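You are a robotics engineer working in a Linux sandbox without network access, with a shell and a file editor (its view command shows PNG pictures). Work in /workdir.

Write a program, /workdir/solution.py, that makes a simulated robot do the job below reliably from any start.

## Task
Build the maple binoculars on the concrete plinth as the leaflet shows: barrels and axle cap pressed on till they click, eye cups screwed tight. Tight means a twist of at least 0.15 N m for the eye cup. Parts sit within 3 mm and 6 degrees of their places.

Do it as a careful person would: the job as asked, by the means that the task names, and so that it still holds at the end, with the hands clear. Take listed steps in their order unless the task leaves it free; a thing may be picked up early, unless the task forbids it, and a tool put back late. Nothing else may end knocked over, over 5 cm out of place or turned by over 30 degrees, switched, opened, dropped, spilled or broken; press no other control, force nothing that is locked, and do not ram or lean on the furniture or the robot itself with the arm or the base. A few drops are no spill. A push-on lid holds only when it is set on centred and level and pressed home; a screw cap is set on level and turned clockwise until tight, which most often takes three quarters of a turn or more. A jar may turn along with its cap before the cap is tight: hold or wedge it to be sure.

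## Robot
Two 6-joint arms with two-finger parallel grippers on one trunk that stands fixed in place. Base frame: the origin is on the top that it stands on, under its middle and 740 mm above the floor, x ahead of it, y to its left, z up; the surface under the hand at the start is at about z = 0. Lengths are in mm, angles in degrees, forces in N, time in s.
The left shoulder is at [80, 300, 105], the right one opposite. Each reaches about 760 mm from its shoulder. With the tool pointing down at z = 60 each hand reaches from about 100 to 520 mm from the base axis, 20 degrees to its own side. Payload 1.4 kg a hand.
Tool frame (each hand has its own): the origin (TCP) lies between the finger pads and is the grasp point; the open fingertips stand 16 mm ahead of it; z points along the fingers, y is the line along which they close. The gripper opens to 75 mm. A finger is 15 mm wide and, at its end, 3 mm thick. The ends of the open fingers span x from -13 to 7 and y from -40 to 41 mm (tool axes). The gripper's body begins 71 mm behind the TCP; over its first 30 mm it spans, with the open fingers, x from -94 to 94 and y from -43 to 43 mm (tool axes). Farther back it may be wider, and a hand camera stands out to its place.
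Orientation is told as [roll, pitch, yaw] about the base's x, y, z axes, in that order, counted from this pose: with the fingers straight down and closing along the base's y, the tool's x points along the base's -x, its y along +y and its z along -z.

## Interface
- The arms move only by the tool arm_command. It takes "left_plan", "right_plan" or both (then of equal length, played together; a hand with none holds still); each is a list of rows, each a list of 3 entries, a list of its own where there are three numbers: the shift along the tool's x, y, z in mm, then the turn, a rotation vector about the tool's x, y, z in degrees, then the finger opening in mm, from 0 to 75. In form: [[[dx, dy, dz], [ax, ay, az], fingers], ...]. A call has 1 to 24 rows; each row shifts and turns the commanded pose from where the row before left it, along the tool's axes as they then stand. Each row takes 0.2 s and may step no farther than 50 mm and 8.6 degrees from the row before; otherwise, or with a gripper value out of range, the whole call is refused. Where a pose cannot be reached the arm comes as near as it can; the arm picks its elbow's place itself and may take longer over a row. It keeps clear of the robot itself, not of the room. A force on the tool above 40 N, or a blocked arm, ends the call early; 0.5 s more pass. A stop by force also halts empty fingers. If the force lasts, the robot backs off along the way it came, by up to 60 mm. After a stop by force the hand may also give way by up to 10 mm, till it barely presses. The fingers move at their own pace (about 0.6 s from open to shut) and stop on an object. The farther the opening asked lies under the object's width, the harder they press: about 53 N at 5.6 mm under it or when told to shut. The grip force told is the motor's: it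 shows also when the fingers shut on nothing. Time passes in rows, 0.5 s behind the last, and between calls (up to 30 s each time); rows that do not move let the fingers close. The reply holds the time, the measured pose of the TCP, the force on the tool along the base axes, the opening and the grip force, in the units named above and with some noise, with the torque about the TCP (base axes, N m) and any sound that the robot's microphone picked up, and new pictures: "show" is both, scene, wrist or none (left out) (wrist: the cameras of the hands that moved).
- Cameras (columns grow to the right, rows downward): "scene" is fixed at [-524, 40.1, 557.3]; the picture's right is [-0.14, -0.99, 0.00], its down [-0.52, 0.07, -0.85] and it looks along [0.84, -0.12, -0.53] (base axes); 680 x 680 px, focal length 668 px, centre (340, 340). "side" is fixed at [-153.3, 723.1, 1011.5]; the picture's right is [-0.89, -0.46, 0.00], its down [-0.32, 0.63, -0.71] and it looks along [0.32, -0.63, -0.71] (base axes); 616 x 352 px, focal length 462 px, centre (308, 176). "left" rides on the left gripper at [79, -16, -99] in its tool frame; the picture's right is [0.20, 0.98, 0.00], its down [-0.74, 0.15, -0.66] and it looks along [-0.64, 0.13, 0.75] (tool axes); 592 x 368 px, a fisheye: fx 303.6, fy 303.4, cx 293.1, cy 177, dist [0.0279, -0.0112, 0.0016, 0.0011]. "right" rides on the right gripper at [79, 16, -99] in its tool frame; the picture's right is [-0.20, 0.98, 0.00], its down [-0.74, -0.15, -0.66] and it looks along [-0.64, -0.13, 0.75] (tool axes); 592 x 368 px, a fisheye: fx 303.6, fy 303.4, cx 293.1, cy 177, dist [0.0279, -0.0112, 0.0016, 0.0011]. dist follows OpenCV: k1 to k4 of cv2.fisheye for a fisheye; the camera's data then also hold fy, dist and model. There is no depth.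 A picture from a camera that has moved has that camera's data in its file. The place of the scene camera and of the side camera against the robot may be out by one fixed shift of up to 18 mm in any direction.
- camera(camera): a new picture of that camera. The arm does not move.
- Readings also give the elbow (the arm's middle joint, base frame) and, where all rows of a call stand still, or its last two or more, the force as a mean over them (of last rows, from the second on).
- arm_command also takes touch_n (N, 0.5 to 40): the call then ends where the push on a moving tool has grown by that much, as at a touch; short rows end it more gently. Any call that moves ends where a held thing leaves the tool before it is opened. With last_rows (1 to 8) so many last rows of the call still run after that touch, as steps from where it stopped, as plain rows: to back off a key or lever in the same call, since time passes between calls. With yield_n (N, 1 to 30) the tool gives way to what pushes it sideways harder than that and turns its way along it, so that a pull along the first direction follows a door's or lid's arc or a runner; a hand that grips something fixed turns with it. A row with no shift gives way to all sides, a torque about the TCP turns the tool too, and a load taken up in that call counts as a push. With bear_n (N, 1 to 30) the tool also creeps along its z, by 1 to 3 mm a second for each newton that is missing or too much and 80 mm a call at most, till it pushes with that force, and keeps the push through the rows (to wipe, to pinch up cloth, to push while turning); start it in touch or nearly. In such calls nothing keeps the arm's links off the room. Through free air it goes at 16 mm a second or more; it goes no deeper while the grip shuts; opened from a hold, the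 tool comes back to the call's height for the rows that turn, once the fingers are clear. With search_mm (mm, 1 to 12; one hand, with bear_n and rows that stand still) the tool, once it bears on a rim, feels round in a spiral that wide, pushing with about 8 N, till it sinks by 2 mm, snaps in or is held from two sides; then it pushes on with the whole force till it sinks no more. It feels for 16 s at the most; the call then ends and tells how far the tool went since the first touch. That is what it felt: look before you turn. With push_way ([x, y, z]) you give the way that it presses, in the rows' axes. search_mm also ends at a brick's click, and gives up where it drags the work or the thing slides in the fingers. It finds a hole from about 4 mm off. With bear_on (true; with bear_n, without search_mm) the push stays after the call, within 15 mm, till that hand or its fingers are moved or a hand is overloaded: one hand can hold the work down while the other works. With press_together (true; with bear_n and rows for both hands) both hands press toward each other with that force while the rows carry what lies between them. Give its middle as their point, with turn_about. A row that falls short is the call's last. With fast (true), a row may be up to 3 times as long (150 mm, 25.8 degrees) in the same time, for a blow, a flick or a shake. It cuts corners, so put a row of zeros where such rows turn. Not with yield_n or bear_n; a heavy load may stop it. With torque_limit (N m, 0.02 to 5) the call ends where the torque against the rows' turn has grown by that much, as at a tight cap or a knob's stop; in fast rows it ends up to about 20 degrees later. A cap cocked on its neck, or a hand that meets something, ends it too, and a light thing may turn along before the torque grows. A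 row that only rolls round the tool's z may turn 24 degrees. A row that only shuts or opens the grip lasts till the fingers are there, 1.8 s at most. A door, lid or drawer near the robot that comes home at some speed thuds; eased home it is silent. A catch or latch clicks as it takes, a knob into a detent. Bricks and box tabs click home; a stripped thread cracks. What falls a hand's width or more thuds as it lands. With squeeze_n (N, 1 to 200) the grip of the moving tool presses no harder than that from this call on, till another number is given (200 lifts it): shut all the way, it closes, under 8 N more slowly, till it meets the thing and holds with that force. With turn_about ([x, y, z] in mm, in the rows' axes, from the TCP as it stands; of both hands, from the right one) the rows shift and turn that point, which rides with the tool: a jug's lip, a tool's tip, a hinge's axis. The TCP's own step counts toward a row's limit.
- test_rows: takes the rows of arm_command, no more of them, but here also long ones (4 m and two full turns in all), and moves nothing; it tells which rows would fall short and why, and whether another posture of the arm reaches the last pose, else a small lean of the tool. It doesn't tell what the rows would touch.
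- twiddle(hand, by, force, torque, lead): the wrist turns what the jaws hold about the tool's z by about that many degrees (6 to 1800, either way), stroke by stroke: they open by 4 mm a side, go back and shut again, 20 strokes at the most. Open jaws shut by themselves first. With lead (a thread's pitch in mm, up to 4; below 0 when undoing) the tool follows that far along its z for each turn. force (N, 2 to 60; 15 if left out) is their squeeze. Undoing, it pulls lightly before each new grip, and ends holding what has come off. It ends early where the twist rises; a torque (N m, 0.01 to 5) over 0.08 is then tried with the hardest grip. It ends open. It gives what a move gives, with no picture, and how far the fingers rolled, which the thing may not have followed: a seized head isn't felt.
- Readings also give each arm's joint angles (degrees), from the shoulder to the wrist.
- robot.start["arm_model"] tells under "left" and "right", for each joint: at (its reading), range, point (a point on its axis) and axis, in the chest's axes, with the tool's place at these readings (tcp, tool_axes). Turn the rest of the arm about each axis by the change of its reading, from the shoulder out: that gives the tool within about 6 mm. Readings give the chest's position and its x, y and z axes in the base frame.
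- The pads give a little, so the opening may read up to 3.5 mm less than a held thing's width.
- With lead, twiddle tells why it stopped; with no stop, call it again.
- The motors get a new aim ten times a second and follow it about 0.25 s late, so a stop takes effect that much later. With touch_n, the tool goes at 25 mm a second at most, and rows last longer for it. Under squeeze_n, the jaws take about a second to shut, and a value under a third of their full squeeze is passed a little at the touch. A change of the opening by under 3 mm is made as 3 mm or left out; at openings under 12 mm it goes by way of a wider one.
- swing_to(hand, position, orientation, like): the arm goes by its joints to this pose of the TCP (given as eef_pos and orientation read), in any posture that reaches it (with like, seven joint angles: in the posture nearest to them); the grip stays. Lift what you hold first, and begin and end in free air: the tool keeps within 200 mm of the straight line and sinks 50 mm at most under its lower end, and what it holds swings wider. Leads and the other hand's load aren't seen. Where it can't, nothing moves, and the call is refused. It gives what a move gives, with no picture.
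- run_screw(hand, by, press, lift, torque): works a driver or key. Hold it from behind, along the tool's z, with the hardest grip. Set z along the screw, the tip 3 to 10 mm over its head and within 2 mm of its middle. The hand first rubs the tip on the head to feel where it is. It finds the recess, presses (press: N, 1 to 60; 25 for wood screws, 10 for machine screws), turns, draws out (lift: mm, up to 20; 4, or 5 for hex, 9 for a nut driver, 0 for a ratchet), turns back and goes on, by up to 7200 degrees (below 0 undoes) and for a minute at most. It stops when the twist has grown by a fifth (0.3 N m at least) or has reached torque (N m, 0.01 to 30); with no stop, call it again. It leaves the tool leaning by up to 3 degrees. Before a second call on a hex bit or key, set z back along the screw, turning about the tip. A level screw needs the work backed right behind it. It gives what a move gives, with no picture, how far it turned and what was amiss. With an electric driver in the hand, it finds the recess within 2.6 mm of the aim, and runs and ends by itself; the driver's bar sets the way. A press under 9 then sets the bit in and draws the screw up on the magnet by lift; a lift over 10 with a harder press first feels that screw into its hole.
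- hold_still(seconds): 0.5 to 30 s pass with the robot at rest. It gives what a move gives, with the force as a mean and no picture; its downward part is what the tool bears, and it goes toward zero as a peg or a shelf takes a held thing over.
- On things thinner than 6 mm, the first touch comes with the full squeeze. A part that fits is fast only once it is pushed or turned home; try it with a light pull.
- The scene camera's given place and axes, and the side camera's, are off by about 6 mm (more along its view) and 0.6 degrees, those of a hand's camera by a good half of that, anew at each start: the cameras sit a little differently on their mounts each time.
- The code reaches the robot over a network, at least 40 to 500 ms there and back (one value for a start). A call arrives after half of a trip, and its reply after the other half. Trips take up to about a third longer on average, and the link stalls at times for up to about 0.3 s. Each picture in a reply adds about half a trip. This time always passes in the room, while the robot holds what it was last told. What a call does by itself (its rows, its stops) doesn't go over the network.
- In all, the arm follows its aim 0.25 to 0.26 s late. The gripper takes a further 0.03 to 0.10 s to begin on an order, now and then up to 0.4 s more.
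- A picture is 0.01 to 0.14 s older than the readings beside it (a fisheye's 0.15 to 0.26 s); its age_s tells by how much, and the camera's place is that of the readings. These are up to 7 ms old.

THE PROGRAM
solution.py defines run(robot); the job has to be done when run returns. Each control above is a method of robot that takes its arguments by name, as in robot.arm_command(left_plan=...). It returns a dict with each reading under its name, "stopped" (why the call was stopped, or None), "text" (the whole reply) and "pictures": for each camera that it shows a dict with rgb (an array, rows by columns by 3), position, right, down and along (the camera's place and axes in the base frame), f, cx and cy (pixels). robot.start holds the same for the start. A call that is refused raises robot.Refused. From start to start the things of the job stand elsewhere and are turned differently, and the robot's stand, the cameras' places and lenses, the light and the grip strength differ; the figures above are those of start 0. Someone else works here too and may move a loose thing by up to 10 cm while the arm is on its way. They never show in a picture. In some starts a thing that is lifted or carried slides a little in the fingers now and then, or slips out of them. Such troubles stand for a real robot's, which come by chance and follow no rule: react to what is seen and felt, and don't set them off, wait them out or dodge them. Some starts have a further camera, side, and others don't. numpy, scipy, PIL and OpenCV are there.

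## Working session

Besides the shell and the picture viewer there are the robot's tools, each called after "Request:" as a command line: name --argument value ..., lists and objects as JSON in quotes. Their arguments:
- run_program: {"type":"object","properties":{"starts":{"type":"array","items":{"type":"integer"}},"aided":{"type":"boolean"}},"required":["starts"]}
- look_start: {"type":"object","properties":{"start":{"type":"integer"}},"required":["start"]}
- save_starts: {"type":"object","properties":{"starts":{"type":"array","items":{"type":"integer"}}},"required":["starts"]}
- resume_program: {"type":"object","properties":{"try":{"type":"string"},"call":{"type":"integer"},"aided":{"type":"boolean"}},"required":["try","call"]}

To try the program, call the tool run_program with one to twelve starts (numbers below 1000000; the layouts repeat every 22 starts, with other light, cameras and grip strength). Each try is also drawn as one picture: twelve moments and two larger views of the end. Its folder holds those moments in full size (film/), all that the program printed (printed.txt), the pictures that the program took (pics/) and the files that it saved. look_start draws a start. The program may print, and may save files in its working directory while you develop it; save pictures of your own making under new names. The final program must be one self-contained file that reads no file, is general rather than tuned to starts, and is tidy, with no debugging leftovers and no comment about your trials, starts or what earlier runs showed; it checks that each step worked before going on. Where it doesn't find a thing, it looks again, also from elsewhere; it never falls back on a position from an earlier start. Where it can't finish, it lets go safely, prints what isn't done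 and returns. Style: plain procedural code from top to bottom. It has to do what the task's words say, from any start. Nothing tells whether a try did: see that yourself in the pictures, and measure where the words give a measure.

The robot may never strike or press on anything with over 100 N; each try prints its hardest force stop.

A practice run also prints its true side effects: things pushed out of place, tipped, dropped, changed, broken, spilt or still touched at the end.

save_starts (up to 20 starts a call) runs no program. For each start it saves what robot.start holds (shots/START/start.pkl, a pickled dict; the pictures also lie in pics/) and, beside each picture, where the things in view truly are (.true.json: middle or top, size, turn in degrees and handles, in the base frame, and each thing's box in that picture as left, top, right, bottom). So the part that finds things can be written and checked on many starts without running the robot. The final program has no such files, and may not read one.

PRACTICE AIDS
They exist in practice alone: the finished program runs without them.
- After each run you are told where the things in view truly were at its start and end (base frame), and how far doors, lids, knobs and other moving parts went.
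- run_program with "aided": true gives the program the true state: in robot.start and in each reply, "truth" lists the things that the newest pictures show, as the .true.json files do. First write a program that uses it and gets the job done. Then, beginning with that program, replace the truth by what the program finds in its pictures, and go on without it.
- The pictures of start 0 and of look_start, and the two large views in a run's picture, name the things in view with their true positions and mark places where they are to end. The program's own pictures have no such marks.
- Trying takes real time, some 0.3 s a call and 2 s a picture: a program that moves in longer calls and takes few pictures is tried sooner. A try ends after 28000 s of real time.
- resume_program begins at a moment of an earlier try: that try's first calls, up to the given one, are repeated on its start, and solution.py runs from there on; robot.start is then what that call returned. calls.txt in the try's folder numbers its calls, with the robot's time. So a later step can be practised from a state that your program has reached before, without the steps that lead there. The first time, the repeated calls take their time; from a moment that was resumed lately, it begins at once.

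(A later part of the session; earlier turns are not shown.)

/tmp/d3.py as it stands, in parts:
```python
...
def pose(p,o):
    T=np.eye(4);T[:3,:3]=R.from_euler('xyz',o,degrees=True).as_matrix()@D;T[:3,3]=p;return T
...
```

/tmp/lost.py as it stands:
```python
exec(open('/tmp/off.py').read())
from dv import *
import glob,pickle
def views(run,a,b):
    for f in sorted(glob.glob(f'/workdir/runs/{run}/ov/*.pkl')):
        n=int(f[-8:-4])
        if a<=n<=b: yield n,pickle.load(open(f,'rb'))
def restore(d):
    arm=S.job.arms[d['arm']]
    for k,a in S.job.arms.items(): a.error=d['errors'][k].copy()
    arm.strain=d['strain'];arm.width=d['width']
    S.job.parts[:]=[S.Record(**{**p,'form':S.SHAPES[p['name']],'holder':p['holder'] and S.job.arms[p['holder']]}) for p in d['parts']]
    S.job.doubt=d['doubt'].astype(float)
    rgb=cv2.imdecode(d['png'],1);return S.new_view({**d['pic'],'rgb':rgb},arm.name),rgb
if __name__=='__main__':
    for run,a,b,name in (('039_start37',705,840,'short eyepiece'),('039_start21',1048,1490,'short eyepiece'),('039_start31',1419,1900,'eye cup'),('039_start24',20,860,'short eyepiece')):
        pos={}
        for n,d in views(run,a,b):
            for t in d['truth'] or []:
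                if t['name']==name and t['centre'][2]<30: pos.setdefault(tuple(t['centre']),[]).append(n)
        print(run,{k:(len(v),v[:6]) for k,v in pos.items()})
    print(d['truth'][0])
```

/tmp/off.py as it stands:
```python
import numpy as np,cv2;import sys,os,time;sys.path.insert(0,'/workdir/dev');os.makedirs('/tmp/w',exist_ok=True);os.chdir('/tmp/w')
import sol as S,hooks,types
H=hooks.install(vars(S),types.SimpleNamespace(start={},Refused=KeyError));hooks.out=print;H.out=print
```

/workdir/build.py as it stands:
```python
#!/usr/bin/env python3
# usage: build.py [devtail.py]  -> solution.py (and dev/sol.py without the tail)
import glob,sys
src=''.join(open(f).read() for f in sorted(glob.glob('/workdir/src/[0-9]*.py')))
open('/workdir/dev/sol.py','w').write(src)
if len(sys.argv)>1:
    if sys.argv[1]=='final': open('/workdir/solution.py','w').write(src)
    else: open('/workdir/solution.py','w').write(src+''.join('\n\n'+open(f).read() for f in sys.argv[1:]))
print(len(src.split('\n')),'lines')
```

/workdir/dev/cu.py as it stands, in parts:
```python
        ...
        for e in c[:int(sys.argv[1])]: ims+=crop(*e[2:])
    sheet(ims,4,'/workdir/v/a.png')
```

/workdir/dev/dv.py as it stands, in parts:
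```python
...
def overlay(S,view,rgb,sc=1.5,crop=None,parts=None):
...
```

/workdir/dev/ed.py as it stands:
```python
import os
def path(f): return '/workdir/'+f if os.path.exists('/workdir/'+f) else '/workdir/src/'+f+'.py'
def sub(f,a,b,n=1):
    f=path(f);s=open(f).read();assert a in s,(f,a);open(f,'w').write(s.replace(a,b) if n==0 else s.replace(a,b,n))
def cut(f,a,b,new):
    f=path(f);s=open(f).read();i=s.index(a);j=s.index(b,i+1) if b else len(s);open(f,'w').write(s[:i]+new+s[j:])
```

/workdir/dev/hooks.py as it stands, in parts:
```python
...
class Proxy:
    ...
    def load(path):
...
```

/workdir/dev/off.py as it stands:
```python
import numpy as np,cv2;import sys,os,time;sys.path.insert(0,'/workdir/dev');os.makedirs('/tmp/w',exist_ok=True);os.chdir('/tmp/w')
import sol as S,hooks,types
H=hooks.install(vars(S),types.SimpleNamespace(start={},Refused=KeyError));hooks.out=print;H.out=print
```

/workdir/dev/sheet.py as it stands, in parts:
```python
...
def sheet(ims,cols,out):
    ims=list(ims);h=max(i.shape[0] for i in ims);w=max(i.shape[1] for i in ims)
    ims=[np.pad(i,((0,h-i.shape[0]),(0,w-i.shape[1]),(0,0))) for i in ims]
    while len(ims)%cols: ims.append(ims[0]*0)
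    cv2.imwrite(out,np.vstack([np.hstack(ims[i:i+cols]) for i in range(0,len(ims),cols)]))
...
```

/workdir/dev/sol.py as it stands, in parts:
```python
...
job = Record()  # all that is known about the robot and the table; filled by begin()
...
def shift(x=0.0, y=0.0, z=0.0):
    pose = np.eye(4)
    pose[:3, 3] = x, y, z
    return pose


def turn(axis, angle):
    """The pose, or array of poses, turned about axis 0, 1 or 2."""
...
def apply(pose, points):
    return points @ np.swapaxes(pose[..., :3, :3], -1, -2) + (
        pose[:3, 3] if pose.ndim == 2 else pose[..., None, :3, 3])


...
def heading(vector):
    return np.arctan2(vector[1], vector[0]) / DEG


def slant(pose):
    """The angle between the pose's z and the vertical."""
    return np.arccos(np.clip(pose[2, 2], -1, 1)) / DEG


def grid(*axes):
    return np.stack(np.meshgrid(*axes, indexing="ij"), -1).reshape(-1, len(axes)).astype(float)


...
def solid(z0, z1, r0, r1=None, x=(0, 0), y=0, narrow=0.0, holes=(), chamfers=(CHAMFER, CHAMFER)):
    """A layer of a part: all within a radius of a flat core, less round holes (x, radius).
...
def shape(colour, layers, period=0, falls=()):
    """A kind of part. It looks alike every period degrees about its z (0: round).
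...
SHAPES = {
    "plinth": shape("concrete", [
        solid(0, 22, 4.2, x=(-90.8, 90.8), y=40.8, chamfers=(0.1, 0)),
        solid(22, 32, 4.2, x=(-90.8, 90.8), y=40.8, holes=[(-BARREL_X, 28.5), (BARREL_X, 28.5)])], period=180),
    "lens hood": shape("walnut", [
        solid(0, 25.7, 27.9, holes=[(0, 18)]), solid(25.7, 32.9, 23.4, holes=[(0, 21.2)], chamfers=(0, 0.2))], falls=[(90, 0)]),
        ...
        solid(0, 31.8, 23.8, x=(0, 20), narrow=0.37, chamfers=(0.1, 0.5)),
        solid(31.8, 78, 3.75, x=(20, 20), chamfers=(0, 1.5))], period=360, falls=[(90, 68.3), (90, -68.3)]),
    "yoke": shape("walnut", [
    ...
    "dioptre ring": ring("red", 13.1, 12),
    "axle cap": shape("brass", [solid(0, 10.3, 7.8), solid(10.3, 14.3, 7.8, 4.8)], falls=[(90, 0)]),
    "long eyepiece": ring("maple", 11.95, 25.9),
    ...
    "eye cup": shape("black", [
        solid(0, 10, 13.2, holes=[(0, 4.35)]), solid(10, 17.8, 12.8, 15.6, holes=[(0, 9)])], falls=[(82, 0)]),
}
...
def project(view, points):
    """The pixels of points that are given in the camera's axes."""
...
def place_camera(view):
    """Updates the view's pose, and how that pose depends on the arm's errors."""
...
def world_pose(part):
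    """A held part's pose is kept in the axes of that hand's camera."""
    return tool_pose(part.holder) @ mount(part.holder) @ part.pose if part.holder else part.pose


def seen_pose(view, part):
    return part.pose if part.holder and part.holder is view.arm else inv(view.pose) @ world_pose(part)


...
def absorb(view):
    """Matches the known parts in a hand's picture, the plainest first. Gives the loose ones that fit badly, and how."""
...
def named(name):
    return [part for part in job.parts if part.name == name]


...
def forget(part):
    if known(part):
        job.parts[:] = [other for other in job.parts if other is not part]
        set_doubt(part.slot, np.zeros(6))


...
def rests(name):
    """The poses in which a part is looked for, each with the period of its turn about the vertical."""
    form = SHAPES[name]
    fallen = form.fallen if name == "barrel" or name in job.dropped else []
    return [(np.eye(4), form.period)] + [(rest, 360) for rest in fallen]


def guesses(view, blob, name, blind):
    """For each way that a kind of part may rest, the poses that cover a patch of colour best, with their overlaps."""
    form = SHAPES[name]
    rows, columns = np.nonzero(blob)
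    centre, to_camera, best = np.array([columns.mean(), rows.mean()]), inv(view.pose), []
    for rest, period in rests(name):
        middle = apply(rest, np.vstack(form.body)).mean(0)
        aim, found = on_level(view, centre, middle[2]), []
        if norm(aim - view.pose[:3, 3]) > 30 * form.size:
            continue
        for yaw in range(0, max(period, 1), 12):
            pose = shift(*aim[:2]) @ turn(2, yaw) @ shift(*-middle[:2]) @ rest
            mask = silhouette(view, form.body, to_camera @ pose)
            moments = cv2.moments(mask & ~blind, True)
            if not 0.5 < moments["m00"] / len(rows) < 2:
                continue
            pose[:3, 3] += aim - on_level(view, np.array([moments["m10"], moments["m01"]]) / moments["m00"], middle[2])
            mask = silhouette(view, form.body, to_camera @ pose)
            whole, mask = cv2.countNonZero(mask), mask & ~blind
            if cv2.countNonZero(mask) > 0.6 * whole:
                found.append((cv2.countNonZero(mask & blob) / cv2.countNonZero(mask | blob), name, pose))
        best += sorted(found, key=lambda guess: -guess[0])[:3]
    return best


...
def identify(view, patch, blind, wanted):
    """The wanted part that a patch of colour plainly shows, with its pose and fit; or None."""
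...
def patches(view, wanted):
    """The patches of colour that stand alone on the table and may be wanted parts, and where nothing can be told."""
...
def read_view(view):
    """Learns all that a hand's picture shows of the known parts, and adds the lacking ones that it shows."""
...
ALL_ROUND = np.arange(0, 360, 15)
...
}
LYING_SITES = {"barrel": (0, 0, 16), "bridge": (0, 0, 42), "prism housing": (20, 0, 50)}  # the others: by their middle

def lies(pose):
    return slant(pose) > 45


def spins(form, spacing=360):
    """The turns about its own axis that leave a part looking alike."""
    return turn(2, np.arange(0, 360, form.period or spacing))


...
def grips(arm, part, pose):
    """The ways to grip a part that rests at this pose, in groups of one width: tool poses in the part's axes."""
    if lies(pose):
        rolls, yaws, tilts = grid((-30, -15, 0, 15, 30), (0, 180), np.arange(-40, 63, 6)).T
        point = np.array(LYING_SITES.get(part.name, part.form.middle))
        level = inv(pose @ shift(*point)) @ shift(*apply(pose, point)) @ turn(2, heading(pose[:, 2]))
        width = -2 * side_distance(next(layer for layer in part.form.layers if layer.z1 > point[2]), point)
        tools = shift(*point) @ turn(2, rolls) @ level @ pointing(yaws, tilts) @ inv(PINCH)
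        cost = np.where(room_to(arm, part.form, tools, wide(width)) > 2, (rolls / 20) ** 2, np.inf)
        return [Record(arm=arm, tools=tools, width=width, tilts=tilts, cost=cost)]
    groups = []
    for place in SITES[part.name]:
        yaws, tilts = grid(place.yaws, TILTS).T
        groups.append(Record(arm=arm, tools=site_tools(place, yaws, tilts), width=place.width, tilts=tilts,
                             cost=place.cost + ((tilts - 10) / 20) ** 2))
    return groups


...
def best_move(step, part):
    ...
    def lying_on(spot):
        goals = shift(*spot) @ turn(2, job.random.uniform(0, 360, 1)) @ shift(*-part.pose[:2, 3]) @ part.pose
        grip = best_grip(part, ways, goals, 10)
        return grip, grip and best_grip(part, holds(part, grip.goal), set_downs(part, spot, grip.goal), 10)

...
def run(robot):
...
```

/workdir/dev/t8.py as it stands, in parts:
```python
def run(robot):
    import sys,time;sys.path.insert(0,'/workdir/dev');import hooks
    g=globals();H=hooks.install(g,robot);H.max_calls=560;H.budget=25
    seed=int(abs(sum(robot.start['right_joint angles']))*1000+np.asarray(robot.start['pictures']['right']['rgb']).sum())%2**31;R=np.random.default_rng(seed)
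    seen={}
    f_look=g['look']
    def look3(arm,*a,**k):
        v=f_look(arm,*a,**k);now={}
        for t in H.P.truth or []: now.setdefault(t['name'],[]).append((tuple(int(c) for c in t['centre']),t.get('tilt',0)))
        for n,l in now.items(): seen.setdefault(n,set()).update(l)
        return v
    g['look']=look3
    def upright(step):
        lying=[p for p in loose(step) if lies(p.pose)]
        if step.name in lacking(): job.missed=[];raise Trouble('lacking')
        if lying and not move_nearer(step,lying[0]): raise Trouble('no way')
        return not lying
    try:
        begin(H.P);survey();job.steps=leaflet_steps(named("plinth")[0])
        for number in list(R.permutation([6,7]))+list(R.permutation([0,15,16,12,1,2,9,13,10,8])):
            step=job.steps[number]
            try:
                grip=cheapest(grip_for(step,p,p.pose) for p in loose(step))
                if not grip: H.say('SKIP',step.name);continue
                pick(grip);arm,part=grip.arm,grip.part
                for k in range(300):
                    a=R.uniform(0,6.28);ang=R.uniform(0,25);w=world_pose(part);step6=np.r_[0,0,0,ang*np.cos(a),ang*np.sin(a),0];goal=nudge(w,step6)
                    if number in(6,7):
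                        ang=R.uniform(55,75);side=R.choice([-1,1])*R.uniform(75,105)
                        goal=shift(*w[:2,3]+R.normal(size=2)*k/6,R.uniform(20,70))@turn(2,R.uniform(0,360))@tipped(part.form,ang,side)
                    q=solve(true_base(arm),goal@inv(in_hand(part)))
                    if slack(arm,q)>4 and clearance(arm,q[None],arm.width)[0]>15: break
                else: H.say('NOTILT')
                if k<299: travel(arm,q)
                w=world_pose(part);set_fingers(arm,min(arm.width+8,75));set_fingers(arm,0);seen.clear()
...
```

```bash
cd /workdir; cat > /tmp/c1.py <<'E'
# crops round a named thing (by truth or by the estimate) with overlay, for RUN NAME n...
exec(open('/tmp/lost.py').read().split("if __name__")[0])
ims=[]
for a in sys.argv[1:]:
    if '_start' in a: run=a;H.load(sorted(glob.glob(f'/workdir/runs/{run}/st/*'))[0].split('runs/')[1]);continue
    if not a.isdigit(): name=a;continue
    for n,d in views(run,int(a),int(a)):
        v,rgb=restore(d);S.place_camera(v);S.job.dropped.add(name)
        c=[p for p in S.named(name) if not p.built];c.sort(key=lambda p:-S.lies(S.world_pose(p))*1000+np.linalg.norm(S.seen_pose(v,p)[:3,3]))
        pre=c and S.apply(S.seen_pose(v,c[0]),c[0].form.middle)
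        S.read_view(v)
        c=[p for p in S.named(name) if not p.built];c.sort(key=lambda p:-S.lies(S.world_pose(p))*1000+np.linalg.norm(S.seen_pose(v,p)[:3,3]))
        p=pre if len(pre) else S.apply(S.seen_pose(v,c[0]),c[0].form.middle) if c else None
        if p is None: continue
        u=S.project(v,p);dist=np.linalg.norm(p);r=int(304*S.SHAPES[name].size*2.4/dist);sc=160/r
        im=np.pad(overlay(S,v,rgb,sc)[::-1,::-1],((600,600),(600,600),(0,0)));x,y=(sc*u).astype(int)+600
        t=[(t['centre'],t.get('tilt',0)) for t in d['truth'] or [] if t['name']==name]
        print(run,n,name,'d %.0f'%dist,t,[(S.apply(S.world_pose(q),q.form.middle).round(),round(S.slant(S.world_pose(q))),round(S.heading(S.world_pose(q)[:,2])),q.number in v.seen and round(v.seen[q.number].share,2)) for q in c])
        im=im[y-160:y+160,x-160:x+160][::-1,::-1].copy();cv2.putText(im,run[-2:]+' %d'%n,(3,14),0,.5,(0,255,255));ims.append(im)
sheet(ims,6,'/workdir/v/a.png')
E
python3 /tmp/c1.py 041_start48 "axle cap" 138 141 145 150 155 157 176 179 182 041_start53 218 224 228 234 041_start49 "prism housing" 118 125 127 131 135 "eye cup" 301 303 340 360 041_start50 202 414 420 041_start47 507 511 041_start45 144 041_start48 334 373
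```

```text
Traceback (most recent call last):
  File "/tmp/c1.py", line 9, in <module>
    c=[p for p in S.named(name) if not p.built];c.sort(key=lambda p:-S.lies(S.world_pose(p))*1000+np.linalg.norm(S.seen_pose(v,p)[:3,3]))
                                                ~~~~~~^^^^^^^^^^^^^^^^^^^^^^^^^^^^^^^^^^^^^^^^^^^^^^^^^^^^^^^^^^^^^^^^^^^^^^^^^^^^^^^^^^^
  File "/tmp/c1.py", line 9, in <lambda>
    c=[p for p in S.named(name) if not p.built];c.sort(key=lambda p:-S.lies(S.world_pose(p))*1000+np.linalg.norm(S.seen_pose(v,p)[:3,3]))
                                                                    ^^^^^^^^^^^^^^^^^^^^^^^^
TypeError: The numpy boolean negative, the `-` operator, is not supported, use the `~` operator or the logical_not function instead.
```

```bash
cd /workdir; sed -i 's/-S.lies(S.world_pose(p))\*1000/-1000*int(S.lies(S.world_pose(p)))/g' /tmp/c1.py; python3 /tmp/c1.py 041_start48 "axle cap" 138 141 145 150 155 157 176 179 182 041_start53 218 224 228 234 041_start49 "prism housing" 118 125 127 131 135 "eye cup" 301 303 340 360 041_start50 202 414 420 041_start47 507 511 041_start45 144 041_start48 334 373
```

```text
041_start48 141 axle cap d 216 [] [(array([ 458., -214.,    8.]), 90, 0, np.float64(0.67))]
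041_start48 145 axle cap d 212 [] [(array([ 459., -215.,    8.]), 90, -63, np.float64(0.63))]
041_start48 150 axle cap d 230 [] [(array([ 459., -215.,    7.]), 91, -63, np.float64(0.54))]
041_start48 155 axle cap d 217 [] [(array([ 458., -213.,    8.]), 90, 8, False)]
041_start48 157 axle cap d 141 [] [(array([ 459., -214.,   10.]), 90, 9, np.float64(0.54))]
041_start48 176 axle cap d 223 [] [(array([ 339., -584.,    8.]), 90, 33, np.float64(0.59))]
041_start48 179 axle cap d 214 [] [(array([ 337., -585.,    7.]), 90, 125, np.float64(0.9))]
041_start48 182 axle cap d 141 [] [(array([ 337., -585.,    8.]), 90, 126, np.float64(0.85))]
041_start53 218 axle cap d 298 [] [(array([ 448., -689.,    8.]), 90, -141, np.float64(0.81))]
041_start53 224 axle cap d 138 [] [(array([ 446., -686.,    8.]), 90, 140, np.float64(0.74))]
041_start53 228 axle cap d 210 [] [(array([ 448., -690.,    8.]), 90, 29, np.float64(0.79))]
041_start53 234 axle cap d 140 [] [(array([ 449., -688.,    8.]), 89, 31, False)]
041_start49 118 prism housing d 552 [([85.0, 85.0, 22.0], 90), ([596.0, -263.0, 39.0], 0)] [(array([74., 89., 21.]), 91, -97, np.float64(0.85)), (array([ 597., -241.,   39.]), 0, -8, False)]
041_start49 125 prism housing d 211 [([85.0, 85.0, 22.0], 90), ([596.0, -263.0, 39.0], 0)] [(array([74., 90., 21.]), 90, -97, np.float64(0.97)), (array([ 597., -241.,   39.]), 0, -8, False)]
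041_start49 127 prism housing d 141 [([58.0, 78.0, 19.0], 106), ([596.0, -263.0, 39.0], 0)] [(array([ 53., 126.,  31.]), 76, 82, np.float64(0.92)), (array([ 597., -241.,   39.]), 0, -6, False)]
041_start49 131 prism housing d 210 [([59.0, 88.0, 22.0], 90), ([596.0, -263.0, 39.0], 0)] [(array([ 53., 126.,  31.]), 76, 82, False), (array([ 597., -241.,   39.]), 0, -7, False)]
041_start49 135 prism housing d 694 [([59.0, 88.0, 22.0], 90), ([596.0, -263.0, 39.0], 0)] [(array([48., 90., 24.]), 84, -96, np.float64(0.64)), (array([ 597., -241.,   39.]), 0, -7, False)]
041_start49 301 eye cup d 392 [([124.0, -135.0, 9.0], 0)] [(array([ 593., -333.,   14.]), 82, 28, np.float64(0.56)), (array([ 119., -130.,    9.]), 0, -145, False)]
041_start49 303 eye cup d 203 [([124.0, -135.0, 9.0], 0)] [(array([ 593., -333.,   14.]), 82, 28, False), (array([ 119., -130.,    9.]), 0, -145, False)]
041_start49 340 eye cup d 216 [([124.0, -135.0, 9.0], 0)] [(array([ 581., -338.,   14.]), 82, 100, False), (array([ 119., -130.,    9.]), 0, -146, False)]
041_start49 360 eye cup d 222 [([124.0, -135.0, 9.0], 0)] [(array([ 582., -333.,   14.]), 83, 76, False), (array([ 120., -129.,    9.]), 0, -146, False)]
041_start50 202 eye cup d 470 [([86.0, -110.0, 9.0], 0)] [(array([ 509., -368.,   13.]), 83, 156, np.float64(0.86)), (array([  80., -107.,    9.]), 0, -140, False)]
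041_start50 414 eye cup d 222 [([86.0, -110.0, 9.0], 0)] [(array([80., 31., 14.]), 82, 150, np.float64(0.55)), (array([  80., -107.,    9.]), 0, -136, np.float64(0.88))]
041_start50 420 eye cup d 233 [([86.0, -110.0, 9.0], 0)] [(array([80., 31., 14.]), 82, 150, False), (array([  80., -107.,    9.]), 0, -136, np.float64(0.93))]
041_start47 507 eye cup d 456 [([434.0, -44.0, 15.0], 155)] [(array([437., -50.,  15.]), 82, -88, np.float64(0.57)), (array([ 708., -421.,    9.]), 0, 83, False)]Traceback (most recent call last):
  File "/tmp/c1.py", line 19, in <module>
    im=im[y-160:y+160,x-160:x+160][::-1,::-1].copy();cv2.putText(im,run[-2:]+' %d'%n,(3,14),0,.5,(0,255,255));ims.append(im)
                                                     ~~~~~~~~~~~^^^^^^^^^^^^^^^^^^^^^^^^^^^^^^^^^^^^^^^^^^^^^
cv2.error: OpenCV(4.12.0) :-1: error: (-5:Bad argument) in function 'putText'
> Overload resolution failed:
>  - Layout of the output array img is incompatible with cv::Mat
>  - Expected Ptr<cv::UMat> for argument 'img'
```

```bash
cd /workdir; sed -i 's/^        im=im\[y-160/        if min(x,y)<160 or y+160>im.shape[0] or x+160>im.shape[1]: continue\n        im=im[y-160/' /tmp/c1.py; python3 /tmp/c1.py 041_start48 "axle cap" 141 145 150 155 157 176 179 182 041_start53 218 224 228 234 041_start49 "prism housing" 125 127 131  "eye cup" 301 303 340 360 382 403 041_start50 202 414 420 041_start47 507 511 041_start45 144 041_start48 334 373 | tail -8
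```

```text
041_start50 202 eye cup d 470 [([86.0, -110.0, 9.0], 0)] [(array([ 509., -368.,   13.]), 83, 156, np.float64(0.86)), (array([  80., -107.,    9.]), 0, -140, False)]
041_start50 414 eye cup d 222 [([86.0, -110.0, 9.0], 0)] [(array([80., 31., 14.]), 82, 150, np.float64(0.55)), (array([  80., -107.,    9.]), 0, -136, np.float64(0.88))]
041_start50 420 eye cup d 233 [([86.0, -110.0, 9.0], 0)] [(array([80., 31., 14.]), 82, 150, False), (array([  80., -107.,    9.]), 0, -136, np.float64(0.93))]
041_start47 507 eye cup d 456 [([434.0, -44.0, 15.0], 155)] [(array([437., -50.,  15.]), 82, -88, np.float64(0.57)), (array([ 708., -421.,    9.]), 0, 83, False)]
041_start47 511 eye cup d 146 [([434.0, -44.0, 15.0], 155)] [(array([437., -50.,  14.]), 82, -88, False), (array([ 708., -421.,    9.]), 0, 82, False)]
041_start45 144 eye cup d 365 [([365.0, 57.0, 9.0], 180)] [(array([368.,  52.,   9.]), 0, -98, np.float64(0.56)), (array([ 567., -184.,    9.]), 0, 3, False)]
041_start48 334 eye cup d 336 [([441.0, -195.0, 13.0], 84)] [(array([ 435., -197.,   14.]), 82, -20, np.float64(0.84)), (array([ 483., -299.,    9.]), 0, -116, np.float64(0.72))]
041_start48 373 eye cup d 222 [([385.0, -472.0, 13.0], 84)] [(array([ 378., -475.,   14.]), 84, 58, np.float64(0.83)), (array([ 484., -299.,    9.]), 0, -141, False)]
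```

View /workdir/v/a.png

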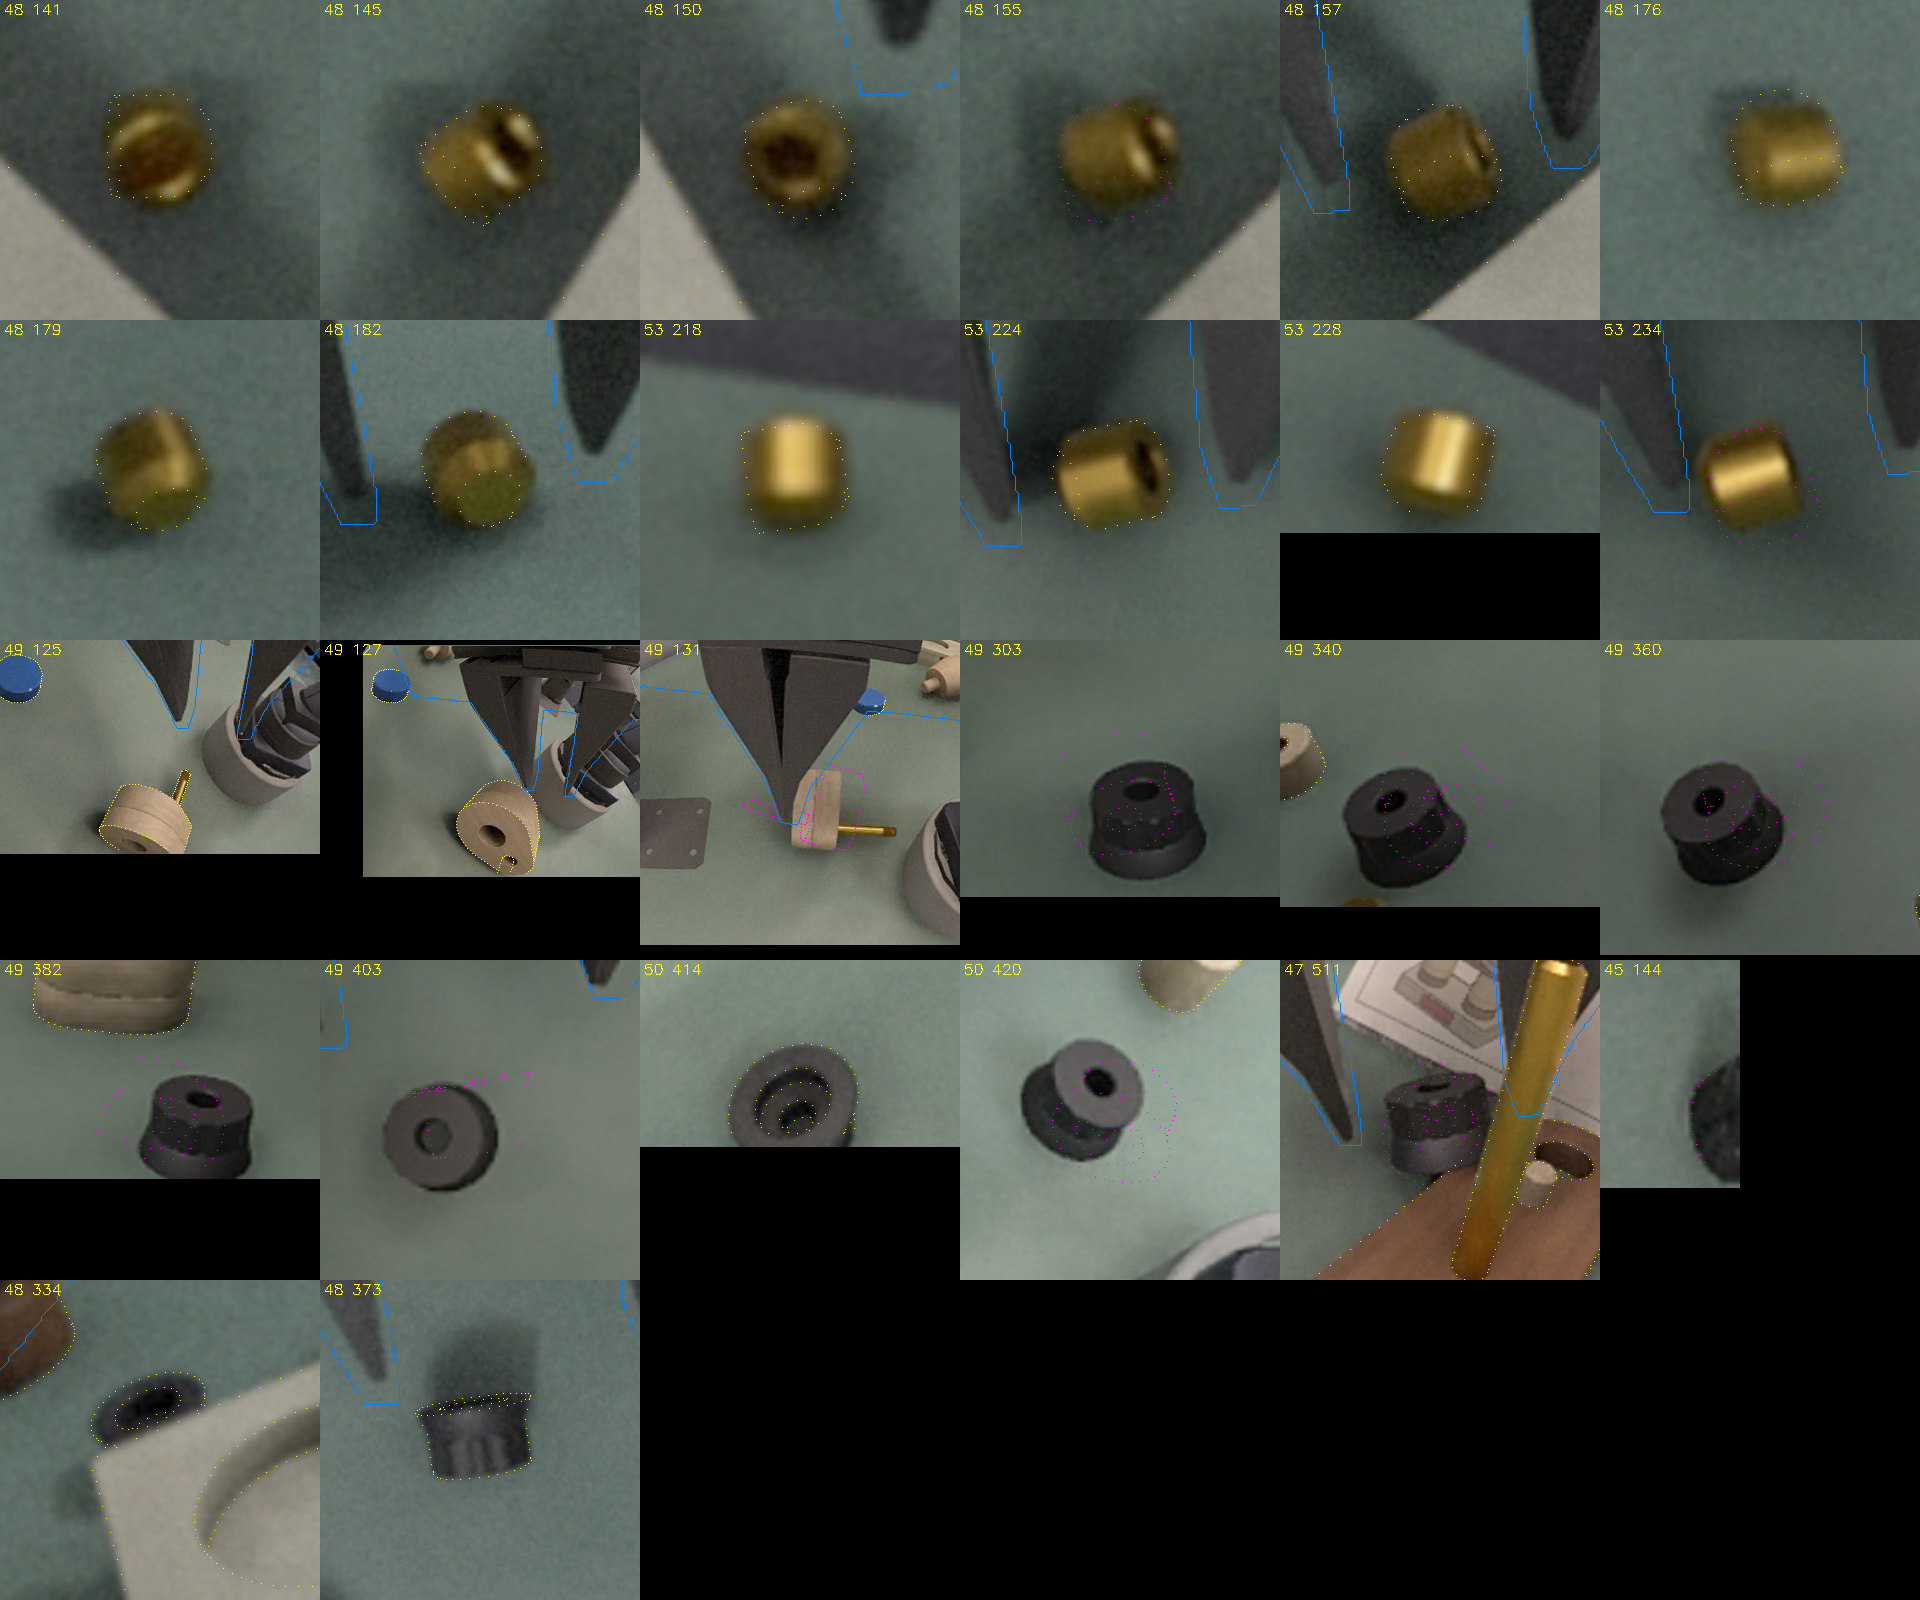

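```bash
cd /workdir; python3 - <<'E'
import sys;sys.path.insert(0,'dev')
from ed import *
sub('1_base','solid(10, 17.8, 12.8, 15.6, holes=[(0, 9)])], falls=[(82, 0)]),','solid(10, 17.8, 12.8, 15.6, holes=[(0, 9)])], falls=[(82, 0), (180, 0)]),')
sub('1_base','''shape("brass", [solid(0, 10.3, 7.8), solid(10.3, 14.3, 7.8, 4.8)], falls=[(90, 0)]),''','''shape("brass", [solid(0, 10.3, 7.8, holes=[(0, 4.3)]), solid(10.3, 14.3, 7.8, 4.8)], falls=[(90, 0)]),''')
sub('1_base','falls=[(90, 68.3), (90, -68.3)]),','falls=[(90, 68.3), (90, -68.3), (90, 180)]),')
sub('7_hand','''LYING_SITES = {"barrel": (0, 0, 16), "bridge": (0, 0, 42), "prism housing": (20, 0, 50)}  # the others: by their middle''','''LYING_SITES = {  # the other parts are taken by their middle
    "barrel": (0, 0, 16), "bridge": (0, 0, 42), "prism housing": (20, 0, 50), "eye cup": (0, 0, 5)}''')
sub('7_hand','''def spins(form''','''def on_head(pose):
    return slant(pose) > 150


def spins(form''')
sub('7_hand','''        rolls, yaws, tilts = grid((-30, -15, 0, 15, 30), (0, 180), np.arange(-40, 63, 6)).T
''','''        turns = ((0,), ALL_ROUND) if on_head(pose) else ((-30, -15, 0, 15, 30), (0, 180))
        rolls, yaws, tilts = grid(*turns, np.arange(-40, 63, 6)).T
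''')
sub('8_build','''        goals = shift(*spot) @ turn(2, job.random.uniform(0, 360, 1)) @ shift(*-part.pose[:2, 3]) @ part.pose
''','''        lying = part.form.fallen[0] @ spins(part.form, 15) if on_head(part.pose) else shift(*-part.pose[:2, 3]) @ part.pose
        goals = shift(*spot) @ turn(2, job.random.uniform(0, 360, 1)) @ lying
''')
sub('4_find','''    return [(np.eye(4), form.period)] + [(rest, 360) for rest in fallen]''','''    return [(np.eye(4), form.period)] + [(rest, form.period if on_head(rest) else 360) for rest in fallen]''')
E
./build.py; python3 /tmp/c1.py 041_start48 "axle cap" 141 145 150 155 157 176 179 182 041_start53 218 224 228 234  041_start49 "eye cup" 301 303 340 360 382 403 041_start50 202 414 420 041_start47 507 511 041_start45 144 041_start48 334 373 041_start51 "prism housing" 95 97 117 135 241 268
```

```text
2591 lines
041_start48 141 axle cap d 216 [] [(array([ 459., -212.,    7.]), 0, -38, np.float64(0.56))]
041_start48 145 axle cap d 212 [] [(array([ 458., -213.,    7.]), 91, 110, np.float64(0.57))]
041_start48 150 axle cap d 230 [] [(array([ 459., -215.,    7.]), 91, -63, np.float64(0.54))]
041_start48 155 axle cap d 217 [] [(array([ 458., -214.,   10.]), 90, 8, np.float64(0.53))]
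041_start48 157 axle cap d 141 [] [(array([ 459., -214.,   10.]), 89, 9, np.float64(0.56))]
041_start48 176 axle cap d 223 [] [(array([ 340., -584.,    7.]), 0, -114, np.float64(0.71))]
041_start48 179 axle cap d 214 [] [(array([ 337., -585.,    7.]), 90, 125, np.float64(0.9))]
041_start48 182 axle cap d 141 [] [(array([ 337., -585.,    8.]), 90, 126, np.float64(0.85))]
041_start53 218 axle cap d 298 [] [(array([ 448., -689.,    8.]), 90, -141, np.float64(0.82))]
041_start53 224 axle cap d 138 [] [(array([ 446., -688.,    9.]), 90, -139, np.float64(0.51))]
041_start53 228 axle cap d 210 [] [(array([ 446., -687.,    9.]), 89, 34, np.float64(0.67))]
041_start53 234 axle cap d 140 [] [(array([ 449., -688.,    8.]), 89, 31, False)]
041_start49 301 eye cup d 392 [([124.0, -135.0, 9.0], 0)] [(array([ 592., -341.,    9.]), 180, 87, np.float64(0.98)), (array([ 120., -129.,    9.]), 0, -145, False)]
041_start49 303 eye cup d 203 [([124.0, -135.0, 9.0], 0)] [(array([ 593., -340.,    9.]), 180, 9, np.float64(0.96)), (array([ 120., -129.,    9.]), 0, -145, False)]
041_start49 340 eye cup d 216 [([124.0, -135.0, 9.0], 0)] [(array([ 593., -341.,    9.]), 180, 75, np.float64(0.97)), (array([ 120., -129.,    9.]), 0, -146, False)]
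041_start49 360 eye cup d 222 [([124.0, -135.0, 9.0], 0)] [(array([ 582., -333.,   14.]), 83, 76, False), (array([ 120., -129.,    9.]), 0, -146, False)]
041_start49 382 eye cup d 207 [([124.0, -135.0, 9.0], 0)] [(array([ 592., -341.,    9.]), 180, -43, np.float64(0.96)), (array([ 120., -129.,    9.]), 0, -146, False)]
041_start49 403 eye cup d 234 [([124.0, -135.0, 9.0], 0)] [(array([ 593., -341.,    9.]), 180, -66, np.float64(0.85)), (array([ 120., -129.,    9.]), 0, -145, False)]
041_start50 202 eye cup d 470 [([86.0, -110.0, 9.0], 0)] [(array([ 509., -368.,   13.]), 83, 156, np.float64(0.86)), (array([  80., -107.,    9.]), 0, -140, False)]
041_start50 414 eye cup d 222 [([86.0, -110.0, 9.0], 0)] [(array([88., 38.,  8.]), 180, -123, np.float64(0.96)), (array([  80., -107.,    9.]), 0, -136, np.float64(0.88))]
041_start50 420 eye cup d 233 [([86.0, -110.0, 9.0], 0)] [(array([88., 37.,  9.]), 180, 115, np.float64(0.94)), (array([  80., -107.,    9.]), 0, -136, np.float64(0.93))]
041_start47 507 eye cup d 456 [([434.0, -44.0, 15.0], 155)] [(array([437., -50.,  15.]), 82, -88, np.float64(0.57)), (array([ 708., -421.,    9.]), 0, 83, False)]
041_start47 511 eye cup d 146 [([434.0, -44.0, 15.0], 155)] [(array([437., -50.,  14.]), 82, -88, False), (array([ 708., -421.,    9.]), 0, 82, False)]
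041_start45 144 eye cup d 365 [([365.0, 57.0, 9.0], 180)] [(array([369.,  55.,   9.]), 180, 154, np.float64(0.98)), (array([ 567., -184.,    9.]), 0, 3, False)]
041_start48 334 eye cup d 336 [([441.0, -195.0, 13.0], 84)] [(array([ 435., -197.,   14.]), 82, -20, np.float64(0.84)), (array([ 483., -299.,    9.]), 0, -116, np.float64(0.72))]
041_start48 373 eye cup d 222 [([385.0, -472.0, 13.0], 84)] [(array([ 378., -475.,   14.]), 84, 58, np.float64(0.83)), (array([ 484., -299.,    9.]), 0, -141, False)]
041_start51 95 prism housing d 616 [([291.0, 470.0, 30.0], 90), ([442.0, -42.0, 39.0], 0)] [(array([304., 468.,  31.]), 91, 92, np.float64(0.87)), (array([449., -47.,  39.]), 0, 154, False)]
041_start51 97 prism housing d 210 [([291.0, 470.0, 30.0], 90), ([442.0, -42.0, 39.0], 0)] [(array([308., 415.,  29.]), 83, -99, False), (array([449., -47.,  39.]), 0, 154, False)]
041_start51 117 prism housing d 213 [([291.0, 470.0, 30.0], 90), ([442.0, -42.0, 39.0], 0)] [(array([308., 415.,  29.]), 83, -99, False), (array([449., -47.,  39.]), 0, 153, False)]
041_start51 135 prism housing d 224 [([291.0, 470.0, 30.0], 90), ([442.0, -42.0, 39.0], 0)] [(array([309., 415.,  28.]), 83, -99, False), (array([449., -47.,  39.]), 0, 154, False)]
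041_start51 241 prism housing d 229 [([291.0, 470.0, 30.0], 90), ([442.0, -42.0, 39.0], 0)] [(array([304., 468.,  31.]), 91, 92, np.float64(0.78)), (array([449., -46.,  39.]), 0, 154, False)]
041_start51 268 prism housing d 209 [([291.0, 470.0, 30.0], 90), ([442.0, -42.0, 39.0], 0)] [(array([321., 471.,  25.]), 89, 94, False), (array([449., -46.,  39.]), 0, 154, False)]
```

```bash
cd /workdir; cat > /tmp/c2.py <<'E'
exec(open('/tmp/lost.py').read().split("if __name__")[0])
from sol import solid,shape
cases=[('041_start48',(138,141,145,150,155,157,176,179,182)),('041_start53',(218,224,228,234,236,238,240)),('041_start45',range(250,275))]
models={'plain':[solid(0, 10.3, 7.8), solid(10.3, 14.3, 7.8, 4.8)]}
for r in(4.3,5,5.8): models['h%.1f'%r]=[solid(0,0.6,7.8,holes=[(0,r)],chamfers=(.4,0)),solid(0.6, 10.3, 7.8,chamfers=(0,.4)), solid(10.3, 14.3, 7.8, 4.8)]
forms={k:shape('brass',v,falls=[(90,0)]) for k,v in models.items()}
for run,ns in cases:
  H.load(sorted(glob.glob(f'/workdir/runs/{run}/st/*'))[0].split('runs/')[1]);S.job.dropped.add('axle cap')
  for n in ns:
    for n,d in views(run,n,n):
      t=''
      for k,form in forms.items():
        S.SHAPES['axle cap']=form
        v,rgb=restore(d);S.place_camera(v)
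        if any(p.holder for p in S.named('axle cap')): break
        for p in S.named('axle cap'): S.forget(p)
        S.absorb(v);found,blind=S.patches(v,['axle cap'])
        g=next((g for g in(S.identify(v,p,blind,['axle cap']) for p in found) if g),None)
        if g: w=v.pose@g.fit.pose;t+=' | %s s%3.0f h%5.0f sh %.2f sc %.2f'%(k,S.slant(w),S.heading(w[:,2])*S.lies(w),g.fit.share,g.score);dist=np.linalg.norm(g.fit.pose[:3,3])
        else: t+=' | %s None                    '%k
      if t: print(run[-2:],n,t)
E
python3 /tmp/c2.py
```

```text
48 138  | plain None                     | h4.3 s 91 h  115 sh 0.68 sc 1.52 | h5.0 None                     | h5.8 None                    
48 141  | plain s 90 h    1 sh 0.67 sc 1.51 | h4.3 s 90 h   -5 sh 0.59 sc 1.43 | h5.0 s 90 h  -17 sh 0.66 sc 1.51 | h5.8 None                    
48 145  | plain s 90 h  -63 sh 0.63 sc 1.47 | h4.3 s 89 h  112 sh 0.72 sc 1.58 | h5.0 s 89 h  112 sh 0.72 sc 1.58 | h5.8 s 89 h  112 sh 0.72 sc 1.58
48 150  | plain s 90 h   23 sh 0.65 sc 1.46 | h4.3 s 90 h -167 sh 0.61 sc 1.43 | h5.0 s 90 h -167 sh 0.61 sc 1.43 | h5.8 s 90 h -167 sh 0.60 sc 1.41
48 155  | plain s 90 h  -74 sh 0.60 sc 1.42 | h4.3 s 90 h  108 sh 0.75 sc 1.56 | h5.0 s 90 h  108 sh 0.75 sc 1.56 | h5.8 s 90 h  108 sh 0.75 sc 1.56
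48 157  | plain s 90 h   61 sh 0.59 sc 1.43 | h4.3 s 90 h   86 sh 0.61 sc 1.45 | h5.0 s 90 h   86 sh 0.61 sc 1.45 | h5.8 s 90 h   86 sh 0.61 sc 1.45
48 176  | plain s  0 h   -0 sh 0.72 sc 1.45 | h4.3 s  0 h   -0 sh 0.73 sc 1.45 | h5.0 s  0 h   -0 sh 0.73 sc 1.45 | h5.8 s  0 h   -0 sh 0.73 sc 1.45
48 179  | plain s 90 h   41 sh 0.66 sc 1.53 | h4.3 s 90 h   42 sh 0.66 sc 1.53 | h5.0 s  0 h    0 sh 0.60 sc 1.39 | h5.8 s 90 h   19 sh 0.56 sc 1.40
48 182  | plain s  0 h    0 sh 0.62 sc 1.44 | h4.3 s  0 h    0 sh 0.63 sc 1.43 | h5.0 s  0 h    0 sh 0.63 sc 1.43 | h5.8 s  0 h    0 sh 0.63 sc 1.43
53 218  | plain s 90 h -141 sh 0.81 sc 1.54 | h4.3 s 90 h -141 sh 0.89 sc 1.65 | h5.0 s 90 h -141 sh 0.89 sc 1.65 | h5.8 s 90 h -141 sh 0.89 sc 1.65
53 224  | plain s 90 h  140 sh 0.73 sc 1.60 | h4.3 s  0 h   -0 sh 0.58 sc 1.41 | h5.0 s  0 h   -0 sh 0.58 sc 1.41 | h5.8 s  0 h   -0 sh 0.58 sc 1.41
53 228  | plain s 89 h   29 sh 0.79 sc 1.61 | h4.3 s 89 h   34 sh 0.66 sc 1.48 | h5.0 s 89 h   35 sh 0.66 sc 1.48 | h5.8 s 89 h   34 sh 0.63 sc 1.45
53 234  | plain None                     | h4.3 None                     | h5.0 None                     | h5.8 None                    
45 252  | plain None                     | h4.3 None                     | h5.0 None                     | h5.8 None                    
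45 255  | plain s 89 h  -97 sh 0.99 sc 1.73 | h4.3 s 89 h  -97 sh 0.96 sc 1.69 | h5.0 s 89 h  -96 sh 0.99 sc 1.72 | h5.8 s 89 h  -96 sh 0.98 sc 1.71
45 258  | plain s 89 h  163 sh 0.71 sc 1.44 | h4.3 s 89 h  171 sh 0.60 sc 1.33 | h5.0 s 89 h  171 sh 0.59 sc 1.32 | h5.8 None                    
45 261  | plain s  0 h   -0 sh 0.58 sc 1.43 | h4.3 s 90 h   -5 sh 0.59 sc 1.47 | h5.0 s 90 h   -5 sh 0.59 sc 1.47 | h5.8 s 90 h   -5 sh 0.59 sc 1.47
45 264  | plain s 90 h  167 sh 0.74 sc 1.49 | h4.3 s 90 h  165 sh 0.88 sc 1.64 | h5.0 s 91 h  171 sh 0.80 sc 1.55 | h5.8 s 90 h  166 sh 0.89 sc 1.66/workdir/dev/sol.py:569: RuntimeWarning: divide by zero encountered in divide
  along = np.r_[AROUND[i] * grow, rise] / count
/workdir/dev/sol.py:569: RuntimeWarning: invalid value encountered in divide
  along = np.r_[AROUND[i] * grow, rise] / count
```

```bash
cd /workdir; python3 - <<'E'
import sys;sys.path.insert(0,'dev')
from ed import *
sub('4_find','''        best += sorted(found, key=lambda guess: -guess[0])[:3]
''','''        found.sort(key=lambda guess: -guess[0])
        best += found[:3] + [guess for guess in found[3:] if name in job.dropped and guess[0] > found[0][0] - 0.12]
''')
E
./build.py; sed -i 's/for r in(4.3,5,5.8): /models["thru"]=[solid(0, 10.3, 7.8,holes=[(0,4.3)]), solid(10.3, 14.3, 7.8, 4.8)]\nfor r in(4.3,5.5): /; s/solid(0,0.6,/solid(0,2,/; s/solid(0.6, 10.3/solid(2, 10.3/' /tmp/c2.py; python3 /tmp/c2.py
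```

```text
2592 lines
48 138  | plain s 90 h  120 sh 0.75 sc 1.55 | thru s 91 h  117 sh 0.70 sc 1.52 | h4.3 s 90 h  120 sh 0.82 sc 1.62 | h5.5 s 90 h  120 sh 0.82 sc 1.62
48 141  | plain s 90 h  104 sh 0.77 sc 1.57 | thru s  0 h   -0 sh 0.56 sc 1.40 | h4.3 s 90 h  104 sh 0.72 sc 1.52 | h5.5 s 90 h  106 sh 0.68 sc 1.47
48 145  | plain s 89 h  114 sh 0.76 sc 1.59 | thru s 89 h  114 sh 0.76 sc 1.59 | h4.3 s 89 h  115 sh 0.82 sc 1.63 | h5.5 s 89 h  115 sh 0.82 sc 1.63
48 150  | plain s 90 h   -0 sh 0.72 sc 1.49 | thru s 90 h -168 sh 0.68 sc 1.50 | h4.3 s 90 h -168 sh 0.65 sc 1.47 | h5.5 s 90 h -168 sh 0.67 sc 1.49
48 155  | plain s 91 h  110 sh 0.80 sc 1.61 | thru s 91 h  110 sh 0.80 sc 1.61 | h4.3 s 90 h  115 sh 0.79 sc 1.56 | h5.5 s 90 h  115 sh 0.79 sc 1.56
48 157  | plain s 91 h -152 sh 0.83 sc 1.64 | thru s 91 h -152 sh 0.83 sc 1.64 | h4.3 s 91 h    8 sh 0.60 sc 1.42 | h5.5 s 91 h   12 sh 0.65 sc 1.47
48 176  | plain s 91 h  125 sh 0.93 sc 1.65 | thru s 91 h  125 sh 0.93 sc 1.65 | h4.3 s 91 h  125 sh 0.95 sc 1.66 | h5.5 s 91 h  125 sh 0.95 sc 1.66
48 179  | plain s 90 h  126 sh 0.94 sc 1.69 | thru s 90 h  126 sh 0.94 sc 1.69 | h4.3 s 90 h  126 sh 0.94 sc 1.69 | h5.5 s 90 h  126 sh 0.94 sc 1.69
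48 182  | plain s 90 h  126 sh 0.86 sc 1.67 | thru s 90 h  126 sh 0.86 sc 1.67 | h4.3 s 90 h  127 sh 0.84 sc 1.63 | h5.5 s 90 h  127 sh 0.84 sc 1.63
53 218  | plain s 90 h -141 sh 0.81 sc 1.54 | thru s 91 h -141 sh 0.82 sc 1.56 | h4.3 s 91 h -141 sh 0.78 sc 1.50 | h5.5 s 90 h -140 sh 0.85 sc 1.57
53 224  | plain s 90 h  140 sh 0.73 sc 1.60 | thru s 90 h  -40 sh 0.64 sc 1.51 | h4.3 s 90 h  -40 sh 0.60 sc 1.48 | h5.5 s 91 h  -37 sh 0.57 sc 1.42
53 228  | plain s 89 h   29 sh 0.79 sc 1.61 | thru s 89 h   34 sh 0.70 sc 1.46 | h4.3 s 90 h -140 sh 0.70 sc 1.49 | h5.5 s 89 h   34 sh 0.65 sc 1.47
53 234  | plain s 90 h  -33 sh 0.66 sc 1.39 | thru None                     | h4.3 None                     | h5.5 None                    
45 252  | plain None                     | thru None                     | h4.3 None                     | h5.5 None                    
45 255  | plain s 89 h  -96 sh 1.00 sc 1.66 | thru s 89 h  -96 sh 0.98 sc 1.65 | h4.3 s 89 h  -96 sh 0.98 sc 1.66 | h5.5 s 89 h  -96 sh 0.98 sc 1.66
45 258  | plain s 89 h  -96 sh 0.89 sc 1.55 | thru s 89 h  -98 sh 0.79 sc 1.43 | h4.3 s 90 h  -96 sh 0.80 sc 1.46 | h5.5 s 89 h  -95 sh 0.78 sc 1.43
45 261  | plain s 89 h  -95 sh 0.94 sc 1.76 | thru s 88 h  -96 sh 0.92 sc 1.73 | h4.3 s 88 h  -96 sh 0.87 sc 1.69 | h5.5 s 89 h  -96 sh 0.85 sc 1.67
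45 264  | plain s 89 h  -97 sh 0.96 sc 1.64 | thru s 89 h  -97 sh 0.97 sc 1.65 | h4.3 s 89 h  -97 sh 0.94 sc 1.61 | h5.5 s 89 h  -99 sh 0.85 sc 1.52
```

```bash
cd /workdir; python3 - <<'E'
import sys;sys.path.insert(0,'dev')
from ed import *
sub('1_base','[solid(0, 10.3, 7.8, holes=[(0, 4.3)]), solid(10.3','[solid(0, 10.3, 7.8), solid(10.3')
sub('4_find','''        best += found[:3] + [guess for guess in found[3:] if name in job.dropped and guess[0] > found[0][0] - 0.12]
''','''        best += found[:3] + [guess for guess in found[3:] if form.size < 15 and guess[0] > found[0][0] - 0.12]
''')
s=open('dev/t8.py').read()
s=s.replace("list(R.permutation([6,7]))+list(R.permutation([0,15,16,12,1,2,9,13,10,8]))","[15,15,15,15,15,15,15,12,10,15,15,15,15]").replace("H.max_calls=560","H.max_calls=380")
s=s.replace("ang=R.uniform(0,25)","ang=R.uniform(0,35)")
open('dev/t9.py','w').write(s)
E
./build.py dev/t9.py
```

```text
2592 lines
```

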